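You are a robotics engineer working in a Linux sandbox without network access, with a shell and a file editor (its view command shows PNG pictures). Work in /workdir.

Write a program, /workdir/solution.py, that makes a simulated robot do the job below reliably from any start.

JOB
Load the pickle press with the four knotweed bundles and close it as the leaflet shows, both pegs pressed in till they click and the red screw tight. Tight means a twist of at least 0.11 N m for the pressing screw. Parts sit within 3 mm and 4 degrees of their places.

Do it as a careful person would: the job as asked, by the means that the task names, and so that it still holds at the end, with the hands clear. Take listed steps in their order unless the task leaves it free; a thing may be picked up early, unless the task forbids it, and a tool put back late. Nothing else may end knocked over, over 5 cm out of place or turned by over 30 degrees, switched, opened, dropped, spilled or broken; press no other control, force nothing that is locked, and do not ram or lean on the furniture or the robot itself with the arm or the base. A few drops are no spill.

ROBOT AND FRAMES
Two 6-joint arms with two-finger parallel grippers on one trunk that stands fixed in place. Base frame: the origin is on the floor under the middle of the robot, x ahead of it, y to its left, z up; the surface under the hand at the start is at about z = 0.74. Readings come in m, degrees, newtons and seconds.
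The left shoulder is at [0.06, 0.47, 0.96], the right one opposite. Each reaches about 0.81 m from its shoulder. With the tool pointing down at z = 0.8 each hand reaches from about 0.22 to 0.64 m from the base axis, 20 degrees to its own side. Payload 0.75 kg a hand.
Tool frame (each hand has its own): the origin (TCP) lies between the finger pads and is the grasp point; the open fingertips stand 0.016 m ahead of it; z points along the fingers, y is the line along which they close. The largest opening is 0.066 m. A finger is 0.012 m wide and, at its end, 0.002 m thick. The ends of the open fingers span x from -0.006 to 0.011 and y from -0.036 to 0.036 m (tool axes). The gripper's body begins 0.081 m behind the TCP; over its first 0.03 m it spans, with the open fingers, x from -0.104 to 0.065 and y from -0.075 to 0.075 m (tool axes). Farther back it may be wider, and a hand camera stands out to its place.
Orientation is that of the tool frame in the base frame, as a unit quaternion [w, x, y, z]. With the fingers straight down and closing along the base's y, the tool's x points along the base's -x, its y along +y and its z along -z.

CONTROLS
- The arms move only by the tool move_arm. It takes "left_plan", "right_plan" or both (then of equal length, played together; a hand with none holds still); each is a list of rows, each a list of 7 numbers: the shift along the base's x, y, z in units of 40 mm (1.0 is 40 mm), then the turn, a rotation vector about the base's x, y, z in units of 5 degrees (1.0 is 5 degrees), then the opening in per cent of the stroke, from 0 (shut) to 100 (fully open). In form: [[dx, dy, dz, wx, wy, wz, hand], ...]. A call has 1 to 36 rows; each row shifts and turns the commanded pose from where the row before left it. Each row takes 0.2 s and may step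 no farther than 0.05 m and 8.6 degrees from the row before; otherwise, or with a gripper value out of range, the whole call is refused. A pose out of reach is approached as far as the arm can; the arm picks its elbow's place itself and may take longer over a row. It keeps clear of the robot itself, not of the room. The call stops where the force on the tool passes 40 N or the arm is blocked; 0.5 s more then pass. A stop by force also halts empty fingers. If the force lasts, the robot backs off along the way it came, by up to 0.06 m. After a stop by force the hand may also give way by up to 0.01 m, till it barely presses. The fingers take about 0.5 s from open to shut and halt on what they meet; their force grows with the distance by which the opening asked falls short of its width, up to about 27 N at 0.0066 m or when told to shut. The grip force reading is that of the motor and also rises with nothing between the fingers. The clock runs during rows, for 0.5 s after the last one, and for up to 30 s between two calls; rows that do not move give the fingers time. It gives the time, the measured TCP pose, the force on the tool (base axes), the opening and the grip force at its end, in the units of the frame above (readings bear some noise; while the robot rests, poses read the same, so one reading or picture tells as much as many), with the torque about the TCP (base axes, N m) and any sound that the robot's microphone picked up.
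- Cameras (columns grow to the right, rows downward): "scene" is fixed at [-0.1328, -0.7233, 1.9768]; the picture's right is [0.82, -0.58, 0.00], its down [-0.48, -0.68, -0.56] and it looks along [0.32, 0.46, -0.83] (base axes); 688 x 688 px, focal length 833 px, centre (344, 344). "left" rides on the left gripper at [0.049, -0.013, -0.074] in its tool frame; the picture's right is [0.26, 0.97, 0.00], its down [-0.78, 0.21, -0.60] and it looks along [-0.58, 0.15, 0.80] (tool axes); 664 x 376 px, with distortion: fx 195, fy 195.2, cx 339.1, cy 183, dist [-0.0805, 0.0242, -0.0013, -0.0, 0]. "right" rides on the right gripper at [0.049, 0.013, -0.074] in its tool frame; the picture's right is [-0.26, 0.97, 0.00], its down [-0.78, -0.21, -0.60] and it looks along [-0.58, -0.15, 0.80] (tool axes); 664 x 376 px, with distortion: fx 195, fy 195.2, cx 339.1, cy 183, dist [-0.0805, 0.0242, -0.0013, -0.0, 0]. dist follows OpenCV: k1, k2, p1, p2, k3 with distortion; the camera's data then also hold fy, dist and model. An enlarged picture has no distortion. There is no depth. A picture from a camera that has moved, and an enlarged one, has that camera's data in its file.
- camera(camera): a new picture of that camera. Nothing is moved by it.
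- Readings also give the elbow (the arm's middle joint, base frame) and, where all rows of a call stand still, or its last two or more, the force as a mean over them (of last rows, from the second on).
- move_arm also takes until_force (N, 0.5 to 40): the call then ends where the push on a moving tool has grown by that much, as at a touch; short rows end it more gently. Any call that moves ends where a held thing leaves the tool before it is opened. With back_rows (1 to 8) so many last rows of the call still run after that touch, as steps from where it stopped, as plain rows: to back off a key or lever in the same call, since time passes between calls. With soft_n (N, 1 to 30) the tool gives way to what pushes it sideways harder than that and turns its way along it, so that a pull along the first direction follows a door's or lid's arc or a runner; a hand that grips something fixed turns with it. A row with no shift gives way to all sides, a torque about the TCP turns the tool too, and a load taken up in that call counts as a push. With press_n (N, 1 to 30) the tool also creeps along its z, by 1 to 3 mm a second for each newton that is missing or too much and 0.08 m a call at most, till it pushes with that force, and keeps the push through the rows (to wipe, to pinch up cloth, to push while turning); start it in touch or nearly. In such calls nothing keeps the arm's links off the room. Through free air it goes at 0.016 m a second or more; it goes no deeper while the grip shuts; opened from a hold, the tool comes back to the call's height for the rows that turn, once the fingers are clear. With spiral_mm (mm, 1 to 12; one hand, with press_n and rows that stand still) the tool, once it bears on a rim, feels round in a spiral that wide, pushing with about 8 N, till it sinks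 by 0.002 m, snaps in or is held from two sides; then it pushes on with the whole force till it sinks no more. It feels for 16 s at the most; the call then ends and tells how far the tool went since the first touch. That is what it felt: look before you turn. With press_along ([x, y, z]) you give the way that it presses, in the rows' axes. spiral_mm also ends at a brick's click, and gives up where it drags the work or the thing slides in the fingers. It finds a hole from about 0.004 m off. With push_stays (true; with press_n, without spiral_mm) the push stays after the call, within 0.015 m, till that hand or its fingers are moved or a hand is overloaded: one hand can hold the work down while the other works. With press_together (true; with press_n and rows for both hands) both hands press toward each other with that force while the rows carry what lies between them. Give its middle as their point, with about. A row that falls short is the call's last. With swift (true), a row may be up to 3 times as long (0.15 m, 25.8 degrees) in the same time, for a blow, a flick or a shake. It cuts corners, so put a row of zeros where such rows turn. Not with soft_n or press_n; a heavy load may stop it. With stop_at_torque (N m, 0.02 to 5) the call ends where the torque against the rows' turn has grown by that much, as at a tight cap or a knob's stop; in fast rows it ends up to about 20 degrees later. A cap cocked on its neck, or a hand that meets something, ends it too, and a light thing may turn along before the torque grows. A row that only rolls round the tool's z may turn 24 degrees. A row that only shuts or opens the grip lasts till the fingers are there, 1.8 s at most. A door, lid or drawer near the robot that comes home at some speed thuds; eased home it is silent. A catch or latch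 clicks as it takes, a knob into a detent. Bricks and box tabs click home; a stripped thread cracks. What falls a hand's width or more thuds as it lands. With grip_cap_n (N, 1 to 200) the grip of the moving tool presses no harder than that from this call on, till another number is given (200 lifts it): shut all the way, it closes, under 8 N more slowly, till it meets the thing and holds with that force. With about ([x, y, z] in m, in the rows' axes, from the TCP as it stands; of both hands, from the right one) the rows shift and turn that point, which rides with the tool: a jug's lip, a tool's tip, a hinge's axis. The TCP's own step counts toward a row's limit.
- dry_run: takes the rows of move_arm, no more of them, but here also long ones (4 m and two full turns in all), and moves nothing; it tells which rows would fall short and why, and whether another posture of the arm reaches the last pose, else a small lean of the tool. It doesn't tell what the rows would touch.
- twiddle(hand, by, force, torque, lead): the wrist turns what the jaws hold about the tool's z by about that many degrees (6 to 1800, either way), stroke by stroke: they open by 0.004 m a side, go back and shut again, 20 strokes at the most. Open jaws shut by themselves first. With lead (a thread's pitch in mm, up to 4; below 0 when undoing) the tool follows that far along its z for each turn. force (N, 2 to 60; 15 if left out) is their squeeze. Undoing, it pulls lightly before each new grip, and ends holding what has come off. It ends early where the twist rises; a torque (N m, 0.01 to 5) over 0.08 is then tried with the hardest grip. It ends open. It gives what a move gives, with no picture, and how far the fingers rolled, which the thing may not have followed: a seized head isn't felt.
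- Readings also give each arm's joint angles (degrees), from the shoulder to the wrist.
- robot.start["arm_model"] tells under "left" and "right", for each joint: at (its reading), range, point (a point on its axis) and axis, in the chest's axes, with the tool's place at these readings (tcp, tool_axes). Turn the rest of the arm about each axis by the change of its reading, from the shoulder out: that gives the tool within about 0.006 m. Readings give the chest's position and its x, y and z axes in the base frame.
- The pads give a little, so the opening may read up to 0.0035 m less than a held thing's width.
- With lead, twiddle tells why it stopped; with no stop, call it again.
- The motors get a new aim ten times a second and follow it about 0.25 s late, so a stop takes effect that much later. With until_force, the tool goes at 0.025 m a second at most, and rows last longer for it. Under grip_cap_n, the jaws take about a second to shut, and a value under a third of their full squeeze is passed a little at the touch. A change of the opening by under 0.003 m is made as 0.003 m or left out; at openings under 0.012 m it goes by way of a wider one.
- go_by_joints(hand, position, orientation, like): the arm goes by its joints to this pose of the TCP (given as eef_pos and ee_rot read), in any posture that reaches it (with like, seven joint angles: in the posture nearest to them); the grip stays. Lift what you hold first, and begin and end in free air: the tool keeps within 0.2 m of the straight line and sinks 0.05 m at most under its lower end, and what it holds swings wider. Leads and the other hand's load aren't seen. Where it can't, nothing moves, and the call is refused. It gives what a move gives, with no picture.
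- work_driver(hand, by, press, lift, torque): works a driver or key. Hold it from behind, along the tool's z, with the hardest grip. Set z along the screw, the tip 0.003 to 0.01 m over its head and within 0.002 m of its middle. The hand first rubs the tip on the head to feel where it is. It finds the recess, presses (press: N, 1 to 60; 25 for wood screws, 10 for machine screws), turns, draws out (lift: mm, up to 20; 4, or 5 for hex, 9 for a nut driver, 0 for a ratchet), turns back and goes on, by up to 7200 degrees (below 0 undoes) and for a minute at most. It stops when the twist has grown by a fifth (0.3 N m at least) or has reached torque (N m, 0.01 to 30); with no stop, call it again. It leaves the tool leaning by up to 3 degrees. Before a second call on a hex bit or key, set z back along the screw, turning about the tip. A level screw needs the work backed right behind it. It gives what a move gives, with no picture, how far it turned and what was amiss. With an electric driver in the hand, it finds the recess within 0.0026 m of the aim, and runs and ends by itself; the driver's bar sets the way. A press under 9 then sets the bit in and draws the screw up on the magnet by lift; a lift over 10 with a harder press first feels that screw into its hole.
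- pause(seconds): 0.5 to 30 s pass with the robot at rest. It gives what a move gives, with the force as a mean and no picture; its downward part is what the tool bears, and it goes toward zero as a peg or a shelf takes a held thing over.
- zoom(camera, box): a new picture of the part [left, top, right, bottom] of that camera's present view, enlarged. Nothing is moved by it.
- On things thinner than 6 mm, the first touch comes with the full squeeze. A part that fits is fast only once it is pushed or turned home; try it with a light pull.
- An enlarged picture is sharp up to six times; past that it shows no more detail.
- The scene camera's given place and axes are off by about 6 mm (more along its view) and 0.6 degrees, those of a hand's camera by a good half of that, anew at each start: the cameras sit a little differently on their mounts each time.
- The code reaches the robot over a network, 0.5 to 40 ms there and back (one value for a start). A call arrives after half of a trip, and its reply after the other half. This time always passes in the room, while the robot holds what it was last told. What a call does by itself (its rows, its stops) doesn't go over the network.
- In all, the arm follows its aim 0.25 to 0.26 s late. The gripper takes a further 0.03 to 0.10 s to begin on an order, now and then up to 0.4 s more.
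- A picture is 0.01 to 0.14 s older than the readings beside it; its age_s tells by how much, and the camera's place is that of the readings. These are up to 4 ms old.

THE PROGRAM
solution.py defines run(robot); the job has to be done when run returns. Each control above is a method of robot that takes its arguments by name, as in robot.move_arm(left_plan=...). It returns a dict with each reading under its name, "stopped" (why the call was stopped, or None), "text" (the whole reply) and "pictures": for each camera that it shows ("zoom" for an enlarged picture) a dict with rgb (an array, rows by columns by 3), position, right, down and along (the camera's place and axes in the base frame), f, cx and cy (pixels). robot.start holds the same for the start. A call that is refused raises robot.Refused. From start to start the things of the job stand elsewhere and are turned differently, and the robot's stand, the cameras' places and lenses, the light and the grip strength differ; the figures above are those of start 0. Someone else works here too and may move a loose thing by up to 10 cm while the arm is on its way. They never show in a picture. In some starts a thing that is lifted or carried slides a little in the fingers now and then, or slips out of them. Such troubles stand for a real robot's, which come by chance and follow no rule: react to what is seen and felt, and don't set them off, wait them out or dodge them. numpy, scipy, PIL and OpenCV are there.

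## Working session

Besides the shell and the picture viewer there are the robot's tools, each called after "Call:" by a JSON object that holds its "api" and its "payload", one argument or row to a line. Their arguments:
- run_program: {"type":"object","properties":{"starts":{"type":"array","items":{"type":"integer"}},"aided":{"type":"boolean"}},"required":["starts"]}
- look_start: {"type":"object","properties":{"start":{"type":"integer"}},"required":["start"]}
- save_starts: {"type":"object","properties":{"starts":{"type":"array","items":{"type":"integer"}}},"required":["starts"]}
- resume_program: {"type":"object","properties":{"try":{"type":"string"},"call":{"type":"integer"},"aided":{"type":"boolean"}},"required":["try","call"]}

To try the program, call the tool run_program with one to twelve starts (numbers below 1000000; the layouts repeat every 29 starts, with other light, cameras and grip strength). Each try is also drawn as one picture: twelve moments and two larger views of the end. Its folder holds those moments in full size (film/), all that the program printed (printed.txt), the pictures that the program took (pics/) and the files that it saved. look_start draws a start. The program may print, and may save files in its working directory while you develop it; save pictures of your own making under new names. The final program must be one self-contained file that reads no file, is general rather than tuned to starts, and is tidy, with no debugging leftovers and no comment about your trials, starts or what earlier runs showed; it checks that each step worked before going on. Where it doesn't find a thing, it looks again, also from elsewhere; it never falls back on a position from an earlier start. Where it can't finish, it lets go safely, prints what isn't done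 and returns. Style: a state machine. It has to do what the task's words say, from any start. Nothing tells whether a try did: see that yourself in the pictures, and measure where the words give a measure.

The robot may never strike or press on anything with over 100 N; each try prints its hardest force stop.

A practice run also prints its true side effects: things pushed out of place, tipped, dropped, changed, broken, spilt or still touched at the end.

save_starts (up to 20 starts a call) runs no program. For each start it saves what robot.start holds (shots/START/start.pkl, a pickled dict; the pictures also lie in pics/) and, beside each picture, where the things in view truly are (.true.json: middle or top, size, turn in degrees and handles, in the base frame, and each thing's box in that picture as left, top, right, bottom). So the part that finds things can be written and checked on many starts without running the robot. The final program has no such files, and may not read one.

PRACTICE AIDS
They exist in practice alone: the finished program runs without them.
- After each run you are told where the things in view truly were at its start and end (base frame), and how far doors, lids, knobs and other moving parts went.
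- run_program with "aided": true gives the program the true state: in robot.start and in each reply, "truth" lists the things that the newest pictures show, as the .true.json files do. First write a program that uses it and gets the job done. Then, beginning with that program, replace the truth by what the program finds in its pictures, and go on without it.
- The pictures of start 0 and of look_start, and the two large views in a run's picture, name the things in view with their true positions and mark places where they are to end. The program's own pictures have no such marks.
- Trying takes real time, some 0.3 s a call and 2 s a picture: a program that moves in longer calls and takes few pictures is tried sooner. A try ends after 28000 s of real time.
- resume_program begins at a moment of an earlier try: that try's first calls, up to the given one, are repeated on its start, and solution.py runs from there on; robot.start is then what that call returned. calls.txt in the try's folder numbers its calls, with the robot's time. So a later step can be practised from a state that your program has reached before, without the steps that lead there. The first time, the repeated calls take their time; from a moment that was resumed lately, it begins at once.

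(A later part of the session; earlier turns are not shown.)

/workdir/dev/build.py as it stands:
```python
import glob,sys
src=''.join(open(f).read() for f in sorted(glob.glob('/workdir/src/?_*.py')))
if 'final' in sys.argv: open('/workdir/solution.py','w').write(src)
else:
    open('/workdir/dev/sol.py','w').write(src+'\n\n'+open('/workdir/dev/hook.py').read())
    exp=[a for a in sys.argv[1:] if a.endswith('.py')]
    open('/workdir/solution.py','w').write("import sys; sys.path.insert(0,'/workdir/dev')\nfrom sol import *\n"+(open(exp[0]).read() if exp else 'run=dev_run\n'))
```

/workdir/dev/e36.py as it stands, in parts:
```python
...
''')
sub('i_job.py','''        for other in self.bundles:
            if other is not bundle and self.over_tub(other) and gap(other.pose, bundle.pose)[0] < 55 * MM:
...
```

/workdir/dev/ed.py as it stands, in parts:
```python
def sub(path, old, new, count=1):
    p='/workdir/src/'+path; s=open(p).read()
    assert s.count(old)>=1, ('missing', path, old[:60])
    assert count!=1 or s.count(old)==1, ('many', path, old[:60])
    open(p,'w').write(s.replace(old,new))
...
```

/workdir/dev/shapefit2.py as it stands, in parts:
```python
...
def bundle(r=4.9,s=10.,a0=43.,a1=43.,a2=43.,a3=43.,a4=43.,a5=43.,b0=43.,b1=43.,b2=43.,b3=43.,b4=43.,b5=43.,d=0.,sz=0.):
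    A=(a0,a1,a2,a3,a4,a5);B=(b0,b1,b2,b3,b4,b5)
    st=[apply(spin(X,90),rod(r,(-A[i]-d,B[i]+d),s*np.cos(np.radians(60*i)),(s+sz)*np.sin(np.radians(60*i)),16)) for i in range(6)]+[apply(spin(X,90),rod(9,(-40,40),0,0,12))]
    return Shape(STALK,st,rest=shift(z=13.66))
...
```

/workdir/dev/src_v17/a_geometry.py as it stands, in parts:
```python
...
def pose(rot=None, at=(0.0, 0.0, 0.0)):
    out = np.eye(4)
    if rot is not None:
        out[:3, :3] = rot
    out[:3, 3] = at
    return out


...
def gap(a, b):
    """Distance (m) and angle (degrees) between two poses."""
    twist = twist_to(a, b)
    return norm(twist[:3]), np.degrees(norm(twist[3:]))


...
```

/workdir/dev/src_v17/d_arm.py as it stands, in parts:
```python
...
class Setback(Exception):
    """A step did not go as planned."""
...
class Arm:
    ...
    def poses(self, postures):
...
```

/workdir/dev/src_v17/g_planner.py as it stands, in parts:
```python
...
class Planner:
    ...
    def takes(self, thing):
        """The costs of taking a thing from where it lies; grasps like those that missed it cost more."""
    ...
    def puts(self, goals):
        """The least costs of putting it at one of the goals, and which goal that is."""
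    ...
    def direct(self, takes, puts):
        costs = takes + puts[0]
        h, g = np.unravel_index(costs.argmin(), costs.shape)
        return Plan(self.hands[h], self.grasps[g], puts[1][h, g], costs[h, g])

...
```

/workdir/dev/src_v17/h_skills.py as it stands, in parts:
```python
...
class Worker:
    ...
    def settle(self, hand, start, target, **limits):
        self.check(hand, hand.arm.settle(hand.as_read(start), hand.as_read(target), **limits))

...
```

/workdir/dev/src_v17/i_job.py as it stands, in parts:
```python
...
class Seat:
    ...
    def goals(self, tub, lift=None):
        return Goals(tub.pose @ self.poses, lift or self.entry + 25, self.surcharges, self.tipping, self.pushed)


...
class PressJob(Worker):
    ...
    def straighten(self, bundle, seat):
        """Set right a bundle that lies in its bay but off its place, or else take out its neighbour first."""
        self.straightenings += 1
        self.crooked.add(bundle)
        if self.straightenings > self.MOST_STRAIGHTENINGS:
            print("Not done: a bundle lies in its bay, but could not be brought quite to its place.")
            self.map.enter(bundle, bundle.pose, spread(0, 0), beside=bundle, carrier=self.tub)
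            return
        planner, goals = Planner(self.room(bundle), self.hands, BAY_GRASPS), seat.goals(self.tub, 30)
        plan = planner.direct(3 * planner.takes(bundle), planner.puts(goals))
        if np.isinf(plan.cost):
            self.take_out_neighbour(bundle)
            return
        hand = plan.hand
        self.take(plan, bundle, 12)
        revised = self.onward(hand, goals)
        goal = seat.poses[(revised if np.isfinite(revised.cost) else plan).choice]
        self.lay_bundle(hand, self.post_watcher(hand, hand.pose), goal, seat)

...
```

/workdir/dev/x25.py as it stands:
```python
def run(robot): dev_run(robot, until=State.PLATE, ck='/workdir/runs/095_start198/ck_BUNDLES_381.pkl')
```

```bash
cd /workdir; P=runs/097_start207/pics; python3 dev/mont.py 3 0.62 $P/420_zoom.png $P/438_zoom.png $P/440_zoom.png $P/449_zoom.png $P/450_zoom.png $P/454_zoom.png $P/460_zoom.png $P/470_zoom.png $P/503_zoom.png; grep -n "def onward" -A14 src/h_skills.py; grep -n "def settle" -A22 src/h_skills.py; sed -n 277,312p src/g_planner.py
```

```text
342:    def onward(self, hand, goals):
343-        """The plan for putting a load, as it now lies in the fingers, at one of some goals."""
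344-        hand.grasp.tool = inverse(hand.load.local)
345-        planner = Planner(self.room(), [hand], [hand.grasp])
346-        planner.misfits[:] = 0
347-        return planner.direct(0, planner.puts(goals))
348-
349-    def is_free(self, thing, at):
350-        return self.room(thing).leeway(apply(at, thing.shape.skin)) > 0
351-
352-    def resting_places(self, load):
353-        """Sets of poses for a load, the best first: flat, flat in a nook, from an upright hand, where it came from."""
354-        shape, stages = load.shape, self.stages(load)
355-        yield stages
356-        yield self.stages(load, range(-130, 121, 21), range(-480, 481, 24), room=ELBOW_ROOM / 2)
68:    def settle(self, hand, start, target, **limits):
69-        self.check(hand, hand.arm.settle(hand.as_read(start), hand.as_read(target), **limits))
70-
71-    def retreat(self, hand):
72-        """Draw a hand out from among things, upwards or backwards."""
73-        back, options = -hand.pose[:3, 2], []
74-        for way in (UP, unit(UP + back), back):
75-            tools = np.array([moved(hand.pose, mm * MM * way) for mm in range(0, 121, 10)])
76-            gaps = np.minimum(self.clearances(hand, tools), 14 * MM)
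77-            end = gaps.argmax()
78-            options.append((gaps[end] + 3 * np.minimum(gaps[:end + 1], MM).sum() - 3 * MM * (end + 1), end, tools[end]))
79-        _, end, target = max(options, key=lambda option: option[0])
80-        if end:
81-            self.line(hand, target)
82-
83-    def travel(self, hand, target):
84-        self.parked.discard(hand)
85-        hand.arm.trim = np.zeros(6)
86-        try:
87-            corners = free_way(self.room_for(hand), hand, target)
88-        except Setback:
89-            self.retreat(hand)
90-            corners = free_way(self.room_for(hand), hand, target)
    def puts(self, goals):
        """The least costs of putting it at one of the goals, and which goal that is."""
        tipped = abs(goals.poses[:, 2, :3] @ self.tools[:, :3, 1].T)
        bounds = (self.strains(goals.poses, goals.lift) + self.misfits + np.reshape(goals.surcharges, (-1, 1))
                  + goals.tipping * np.maximum(tipped - 0.15, 0))
        if goals.pushed:
            points = apply(goals.poses[:, None] @ self.tools, HAND_POINTS)
            bounds += 5 * np.clip(1 - Room([(ROBOT_BODY, np.eye(4))]).distance(points) / (32 * MM), 0, 1)
        costs = np.full((len(self.hands), len(self.grasps)), np.inf)
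        choices = np.zeros(costs.shape, int)
        crowded = lru_cache(maxsize=None)(lambda goal, g: self.place_cost(goals.poses[goal], g))
        for h, g in np.ndindex(costs.shape):
            index, costs[h, g] = cheapest(bounds[h, :, g], lambda goal: crowded(goal, g))
            choices[h, g] = index[0] if index else 0
        return costs, choices

    def direct(self, takes, puts):
        costs = takes + puts[0]
        h, g = np.unravel_index(costs.argmin(), costs.shape)
        return Plan(self.hands[h], self.grasps[g], puts[1][h, g], costs[h, g])

    def relay(self, takes, puts, stages, stranded):
        """The plan to set the shape down at a stage from which it goes on best, or else at the least stranded cost."""
        strains, legs = self.strains(stages), {}
        bounds = (strains + takes[:, None]).min((0, 2)) + np.minimum((strains + puts[0][:, None]).min((0, 2)), stranded)

        def excess(s):
            legs[s], first = cheapest(strains[:, s] + takes, lambda _, g: self.place_cost(stages[s], g), 12)
            second = cheapest(strains[:, s] + puts[0], lambda _, g: self.pick_cost(stages[s], g), 12)[1]
            return first + min(second, stranded[s]) - bounds[s]

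        index, cost = cheapest(bounds, excess, 60)
        if index is None:
            return Plan(None, None, None, np.inf)
        h, g = legs[index[0]]
        return Plan(self.hands[h], self.grasps[g], index[0], cost)
```

View /workdir/dev/m.png

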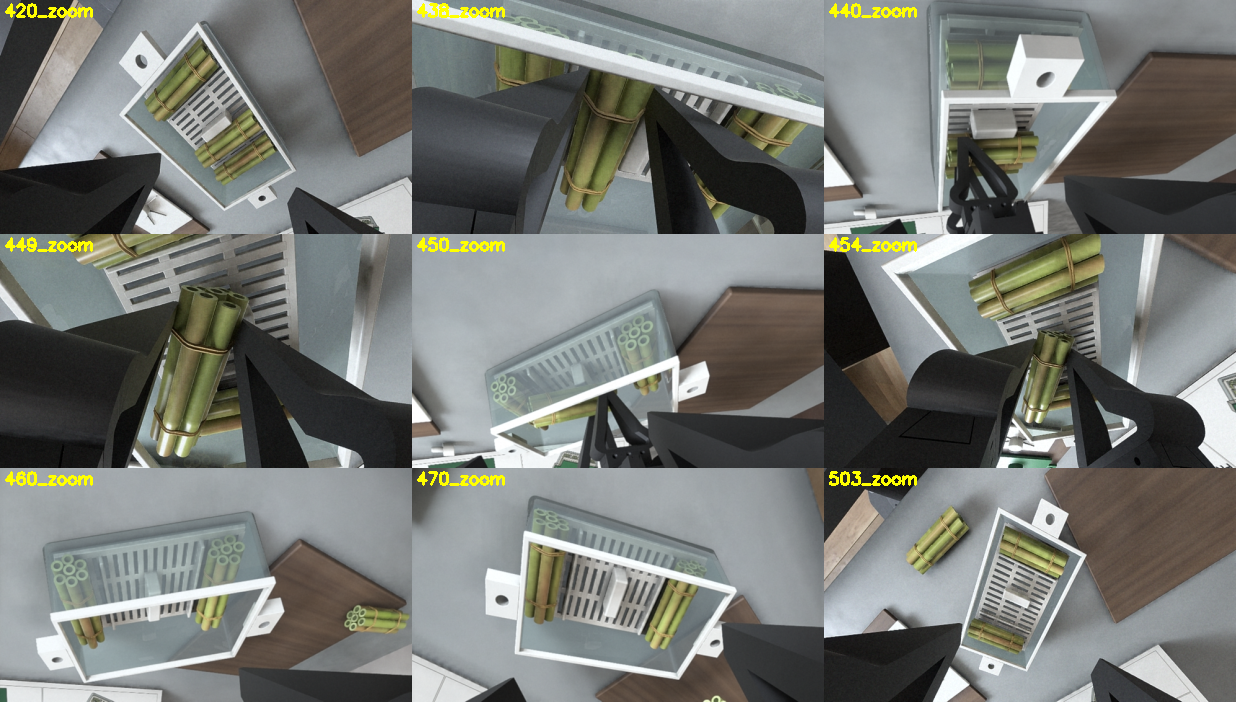

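```bash
cd /workdir; for r in 069 075 083 091 097; do echo "== $r"; cat runs/${r}_start*/printed.txt | grep '^Trying' | sed 's/^[^:]*: //' | cut -c1-60 | sort | uniq -c | sort -rn | head -12; done; grep -n "def take\b" -A50 src/h_skills.py | head -75; grep -n "def lower" -A20 src/h_skills.py
```

```text
== 069
     16 the bundle does not sit in its place
      5 the grid caught on the tub
      4 the grid has slid in the fingers
      2 the screw has slid in the fingers
      2 the bundle slipped out of the fingers
      1 the screw slipped out of the fingers
      1 the plate is not to be made out in the fingers
      1 the plate caught on the tub
      1 the peg slipped out of the fingers
      1 the peg is not where it was
      1 the peg did not click
      1 the lid slipped out of the fingers
== 075
     15 the bundle caught on the tub
     12 the bundle does not sit in its place
      4 the bundle is not where it was
      3 the tub is not where it was
      3 the bundle met something on the way down
      2 the bundle does not come to its place
      2 no hand could bring the peg to its place
      2 no hand could bring the bundle to its place
      1 the tub met something on the way down
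      1 the peg did not find its hole
      1 the lid has slid in the fingers
      1 the left arm was held back: something is in its way
== 083
      8 no hand can look at the peg
      8 no hand can get at the peg
      7 the bundle does not sit in its place
      2 the tub is not to be seen
      2 no hand could bring the peg to its place
      1 the tub is not where it was
      1 the screw slipped out of the fingers
      1 the peg is not where it was
      1 the lid did not sink into the tub
      1 the grid is not where it was
      1 the fingers met something on the way to the screw
      1 the bundle slipped out of the fingers
== 091
     13 the bundle caught on the tub
      4 the fingers met something on the way to the screw
      3 the bundle does not sit in its place
      2 the tub is not where it was
      2 the peg is not where it was
      2 the bundle does not come to its place
      1 the tub slipped out of the fingers
      1 the right arm was held back: something is in its way
      1 the peg slipped out of the fingers
      1 the fingers met something on the way to the bundle
      1 the bundle slipped out of the fingers
      1 the bundle met something on the way down
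== 097
     16 the bundle does not sit in its place
      5 no hand can straighten the bundle
      4 the plate caught on the tub
      3 the lid did not sink into the tub
      2 the tub is not where it was
      2 the bundle is not where it was
      1 the tub is not to be seen
      1 the peg did not find its hole
      1 the fingers met something on the way to the screw
      1 the bundle slipped out of the fingers
      1 no hand could bring the bundle to its place
230:    def take(self, plan, thing, lift=25):
231-        """Pick a thing up as planned, by some mm, and see how it lies in the fingers."""
232-        hand, grasp = plan.hand, plan.grasp
233-
234-        def tool(back):
235-            return backed(thing.pose @ grasp.tool, back)
236-
237-        if hand.load:
238-            self.put_aside(hand)
239-        self.park(self.other(hand))
240-        self.retreat(hand)
241-        hand.arm.grip(grasp.opening)
242-        thing.misses.append((hand, thing.pose @ grasp.tool))
243-        self.face(hand, thing, tool(70), 1.5)
244-        self.look(hand, thing)
245-        self.travel(hand, tool(45))
246-        self.settle(hand, tool(45), tool(28), within=2 * MM, tries=2)
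247-        self.look(hand, thing)
248-        self.settle(hand, tool(32), tool(18), within=MM, tries=4)
249-        for back in (8, 0):
250-            self.line(hand, tool(back))
251-            if norm(hand.arm.lag()) > 4 * MM:
252-                self.line(hand, tool(45))
253-                self.map.loosen(thing, spread((4, 4, 1), (1, 1, 6)))
254-                raise Setback(f"the fingers met something on the way to the {thing.name}")
255-        self.eyes.observe(hand, thing)
256-        seen = inverse(hand.pose) @ thing.pose
257-        width = hand.arm.grip(0)
258-        if not -4.5 < (width - grasp.width) / MM < 4 + 0.35 * grasp.askew or width < 0.5 * MM:
259-            hand.arm.grip(max(grasp.opening, width + 5 * MM))
260-            self.line(hand, tool(45))
261-            self.map.loosen(thing, spread((8, 8, 1), (2, 2, 10)))
262-            raise Setback(f"the fingers did not close on the {thing.name} as they should")
263-        thing.misses.clear()
264-        if self.is_free(thing, thing.pose):
265-            thing.taken_from = thing.pose
266-        planned = inverse(grasp.tool)
267-        hand.grasp, self.fumbles = copy(grasp), 0
268-        self.hold(hand, thing, nudged(planned, twist_to(planned, seen) * [1, 0, 1, 0, 1, 0]) @ grasp.snap)
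269-        self.map.loosen(thing, spread(0.1 * grasp.askew, (0, 0, 0.3 * grasp.askew)))
270-        self.line(hand, raised(hand.pose, lift))
271-        self.see_load(hand, hand)
272-
273-    def hold(self, hand, thing, local):
274-        """Note that the fingers have closed on a thing, about at a pose in the tool frame."""
275-        play = 1.2 + 0.04 / thing.shape.radius
276-        self.map.enter(thing, hand.pose @ local, spread((1, 0.5, 1), play, hand.pose), beside=hand, carrier=hand)
277-        hand.load = thing
278-
279-    def see_load(self, camera, hand):
280-        """Measure how a hand's load lies in its fingers. Tells whether the camera could make it out."""
284:    def lower(self, hand, target, heights, give=3.0):
285-        """Go down through some heights (mm) over a tool pose till the hand trails by give (mm). Tells its height."""
286-        for height, most in np.broadcast(heights, give):
287-            self.line(hand, raised(target, height))
288-            if -hand.arm.lag()[2] > most * MM:
289-                break
290-        return (hand.pose[2, 3] - target[2, 3]) / MM
291-
292-    def release(self, hand):
293-        """Open the fingers. The load stays on the map as a loose thing."""
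294-        self.map.enter(hand.load, hand.load.pose, spread(0, 0), beside=hand.load)
295-        hand.load = None
296-        hand.arm.grip(max(hand.grasp.freed, hand.arm.width + 4 * MM))
297-
298-    def let_go(self, hand):
299-        tool = hand.pose
300-        self.release(hand)
301-        self.line(hand, backed(tool, 45))
302-
303-    def stages(self, thing, xs=range(-130, 121, 42), ys=range(-480, 481, 48), step=30, ignored=(), room=ELBOW_ROOM):
304-        """Poses in which a thing would lie flat on the table or a board, free of all but some ignored things."""
```

```bash
cd /workdir/dev; cat > e37.py <<'EOF'
from ed import *
sub('i_job.py','''        plan = planner.direct(3 * planner.takes(bundle), planner.puts(goals))
''','''        end_for_end = goals.poses[:, :3, 1] @ bundle.pose[:3, 1] < 0  # there is no room to turn it round in the tub
        goals.surcharges = np.where(end_for_end, np.inf, goals.surcharges)
        plan = planner.direct(3 * planner.takes(bundle), planner.puts(goals))
''')
sub('h_skills.py','''    def settle(self, hand, start, target, **limits):
''','''    def settle(self, hand, start, target, **limits):
        if gap(hand.pose, start)[1] > 60:
            raise Setback(f"the {hand.name} hand would have to swing round at close quarters")
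''')
EOF
python3 e37.py; cd ..; grep -n "self.settle(" src/*.py | cut -c1-150; grep -n "def set_down" -A28 src/h_skills.py;  grep -n "def touch" -A28 src/h_skills.py; grep -n "def gap" -A6 src/a_geometry.py; grep -l "REVIEW False" runs/095*/dev.txt; grep -h -B1 -A12 "REVIEW False" runs/095_start199/dev.txt runs/095_start202/dev.txt | grep -E "REVIEW|direct|STATE" | cut -c1-120
```

```text
src/h_skills.py:248:        self.settle(hand, tool(45), tool(28), within=2 * MM, tries=2)
src/h_skills.py:250:        self.settle(hand, tool(32), tool(18), within=MM, tries=4)
src/h_skills.py:331:        self.settle(hand, tool(32), tool(18), within=2 * MM, tries=2)
src/h_skills.py:436:        self.settle(hand, tips(24), tips(10))
src/i_job.py:233:            self.settle(hand, self.over(hand, goal, level + 14), target, tries=min(2 + attempt, 4))
src/i_job.py:290:            self.settle(hand, self.over(hand, goal, 8), self.over(hand, goal, 0), within=0.8 * MM, tries=3)
src/i_job.py:304:        self.settle(hand, self.over(hand, goal, seat.entry + 11), self.over(hand, goal, seat.entry), tries=4)
src/i_job.py:663:        self.settle(hand, raised(self.screw_axis() @ wings, 36), raised(self.screw_axis() @ wings, 21))
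321:    def set_down(self, hand, goal):
322-        """Lay the load down at a free place."""
323-        thing = hand.load
324-
325-        def tool(height):
326-            return raised(goal @ inverse(thing.local), height)
327-
328-        self.park(self.other(hand))
329-        self.travel(hand, tool(32))
330-        self.see_load(hand, hand)
331-        self.settle(hand, tool(32), tool(18), within=2 * MM, tries=2)
332-        soonest = (5 if self.see_load(hand, hand) else 20) + len(self.blocked_spots)
333-        if self.lower(hand, tool(0), (8, 4, 0, -3, -6, -9, -12), (5, 5, 3, 3, 3, 3, 3)) > soonest:
334-            self.blocked_spots.append(goal[:2, 3])
335-            self.line(hand, tool(32))
336-            raise Setback(f"the {thing.name} met something on the way down")
337-        self.map.loosen(thing, spread((0, 0, 2), 0))
338-        self.map.touch(thing, goal[2, 3])
339-        self.line(hand, hand.pose)
340-        self.let_go(hand)
341-        thing.local = pose(goal[:3, :3], np.r_[thing.pose[:2, 3], goal[2, 3]])
342-        self.map.loosen(thing, spread((3, 3, 0.5), (1, 1, 4)))
343-
344-    def onward(self, hand, goals):
345-        """The plan for putting a load, as it now lies in the fingers, at one of some goals."""
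346-        hand.grasp.tool = inverse(hand.load.local)
347-        planner = Planner(self.room(), [hand], [hand.grasp])
348-        planner.misfits[:] = 0
349-        return planner.direct(0, planner.puts(goals))
420:    def touch(self, thing, landmark, grasps):
421-        """Set a hand's shut fingertips on a thing, going by a landmark. Returns the hand and its pose at the touch."""
422-        plan = Planner(self.room(thing), self.hands, grasps).handiest(thing)
423-        if np.isinf(plan.cost):
424-            raise Setback(f"no hand can get at the {thing.name}")
425-        hand = plan.hand
426-
427-        def tips(height):
428-            return raised(thing.pose @ plan.grasp.tool, height)
429-
430-        self.park(self.other(hand))
431-        self.face(hand, landmark, tips(50))
432-        self.look(hand, landmark)
433-        hand.arm.grip(2 * MM)
434-        self.travel(hand, tips(26))
435-        self.look(hand, landmark)
436-        self.settle(hand, tips(24), tips(10))
437-        self.lower(hand, tips(0), (2, -1, -4))
438-        return hand, tips(0)
439-
440-    def fetch(self, thing, goals):
441-        """Get a thing into a hand that can put it at one of some goals, by way of the table if need be."""
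442-        for hand in self.hands:
443-            if hand.load is thing and self.fumbles % 4 < 3 and self.see_load(hand, hand):
444-                plan = self.onward(hand, goals)
445-                if plan.cost < 12:
446-                    return plan
447-            if hand.load:
448-                self.put_aside(hand)
118:def gap(a, b):
119-    """Distance (m) and angle (degrees) between two poses."""
120-    twist = twist_to(a, b)
121-    return norm(twist[:3]), np.degrees(norm(twist[3:]))
122-
123-
124-def blend(a, b, share):
runs/095_start197/dev.txt
runs/095_start198/dev.txt
runs/095_start199/dev.txt
runs/095_start201/dev.txt
runs/095_start202/dev.txt
[218 258] REVIEW False bundle [58.5  1.4 21.7] yaw 0.5 tilt 0.1 TRUE [58.   1.3 22. ] yaw 1 tilt 0
[218 258] STATE BUNDLES t 332 cpu 91
[225 268] REVIEW False bundle [58.5  2.1 21.7] yaw 0.4 tilt 0.2 TRUE [58.   1.3 22. ] yaw 1 tilt 0
[225 268] direct 13.7
[361 431] REVIEW False bundle [-58.2  -0.2  21.7] yaw 0.5 tilt 0.1 TRUE [-58.3   0.   22. ] yaw 1 tilt 0
[361 431] STATE BUNDLES t 503 cpu 144
[367 443] REVIEW False bundle [-58.3  -0.2  21.7] yaw 0.2 tilt 0.2 TRUE [-58.3   0.   22. ] yaw 1 tilt 0
[367 443] direct 12.5
[220 276] REVIEW False bundle [55.5  0.6 21.8] yaw 0.1 tilt 0.6 TRUE [55.  0. 22.] yaw 0 tilt 1
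[220 276] STATE BUNDLES t 334 cpu 85
[227 289] REVIEW False bundle [55.4  0.5 21.7] yaw 0.7 tilt 0.1 TRUE [55.  0. 22.] yaw 0 tilt 1
[227 289] direct 11.5
[330 420] REVIEW False bundle [-58.4   0.7  21.7] yaw 0.3 tilt 0.3 TRUE [-58.   0.  22.] yaw 1 tilt 0
[331 422] STATE BUNDLES t 469 cpu 121
[337 434] REVIEW False bundle [-57.9   0.7  21.7] yaw 0.7 tilt 0.1 TRUE [-58.   0.  22.] yaw 1 tilt 0
[337 434] direct 14.5
[523 688] REVIEW False bundle [25.3 -0.4 21.7] yaw 0.8 tilt 0.2 TRUE [25. -1. 22.] yaw 2 tilt 0
[525 688] REVIEW True bundle [61.   0.  21.7] yaw 0.6 tilt 0.1 TRUE [61.  0. 22.] yaw 1 tilt 0
[525 688] STATE BUNDLES t 695 cpu 182
[530 695] REVIEW False bundle [24.1 -0.8 21.7] yaw 1.6 tilt 0.0 TRUE [25. -1. 22.] yaw 2 tilt 0
[530 695] direct 10.1
```

```bash
cd /workdir; python3 dev/build.py dev/x25.py
```

```text
(no output)
```

Call:
{"api": "resume_program", "payload": {
  "try": "095_start198",
  "call": 381,
  "aided": true
}}

```text
start 198: the program ran to its end; ended at 570 s after 38 calls; force stops 0; side effects: none; picture: runs/100_start198/film.png
truly, at the start (base frame, m): pickle press tub middle [0.513, 0.064, 0.773], turned 98.0 degrees; drain grid middle [0.46, 0.266, 0.761], turned 0.0 degrees; knotweed bundle middle [0.383, 0.424, 0.762], turned -4.0 degrees; knotweed bundle middle [0.433, 0.393, 0.762], turned -2.0 degrees; knotweed bundle middle [0.487, 0.389, 0.762], turned 1.0 degrees; knotweed bundle middle [0.345, 0.099, 0.754], turned 108.0 degrees; pressing plate middle [0.449, -0.15, 0.758], turned -1.0 degrees; pickle press lid middle [0.447, -0.27, 0.761], turned -1.0 degrees; locking peg middle [0.479, -0.428, 0.75], turned -65.0 degrees; locking peg middle [0.625, -0.357, 0.75], turned 118.0 degrees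; pressing screw middle [0.533, -0.444, 0.753], turned -163.0 degrees; pickle press board middle [0.447, -0.254, 0.754], turned -91.0 degrees; knotweed bundle board middle [0.46, 0.328, 0.744], turned -90.0 degrees
truly, at the end (base frame, m): pickle press tub middle [0.35, 0.069, 0.773], turned 89.0 degrees; drain grid middle [0.349, 0.07, 0.757], turned 89.0 degrees; knotweed bundle middle [0.349, 0.046, 0.762], turned 89.0 degrees; knotweed bundle middle [0.349, 0.01, 0.762], turned 89.0 degrees; knotweed bundle middle [0.349, 0.092, 0.762], turned -91.0 degrees; knotweed bundle middle [0.351, 0.129, 0.762], turned -91.0 degrees; pressing plate middle [0.449, -0.15, 0.758], turned -1.0 degrees; pickle press lid middle [0.447, -0.27, 0.761], turned -1.0 degrees; locking peg middle [0.625, -0.357, 0.75], turned 118.0 degrees; pickle press board middle [0.447, -0.254, 0.754], turned -91.0 degrees; knotweed bundle board middle [0.46, 0.328, 0.744], turned -90.0 degrees; pickle press leaflet middle [0.734, 0.029, 0.873], turned -93.0 degrees
```

```bash
cd /workdir; grep -E "REVIEW|direct|TOOK|LAID|PRINT|FINAL|CRASH" runs/100_start198/dev.txt | cut -c1-170; python3 dev/build.py final; awk 'length>120' solution.py | wc -l; diff dev/final_v10.py solution.py; cp solution.py dev/final_v11.py; cp -r src dev/src_v18
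```

```text
[387 532] REVIEW False bundle [-26.3   0.5  21.7] yaw -0.3 tilt 0.2 TRUE [-26.    0.5  22. ] yaw 1 tilt 0
[387 532] direct 18.3
[401 554] TOOK bundle left yaw lean roll 90 0 0 cost 18.3
[401 554] direct 0.7
[414 567] LAID [-23.    0.   39.7] grasp [  0.  -28.8  12.4]
[419 569] REVIEW True bundle [-23.    0.9  21.6] yaw -0.3 tilt 0.0 TRUE [-23.    0.6  22. ] yaw 0 tilt 0
[419 569] FINAL G(1.0 1.0 4 y0 t0) B(-23.0 0.6 22 y0 t0) B(-59.0 -0.0 22 y0 t0) B(23.0 1.4 22 y0 t0) B(60.0 0.0 22 y0 t0)
0
1847a1848,1849
>         if gap(hand.pose, start)[1] > 60:
>             raise Setback(f"the {hand.name} hand would have to swing round at close quarters")
2714a2717,2718
>         end_for_end = goals.poses[:, :3, 1] @ bundle.pose[:3, 1] < 0  # there is no room to turn it round in the tub
>         goals.surcharges = np.where(end_for_end, np.inf, goals.surcharges)
```

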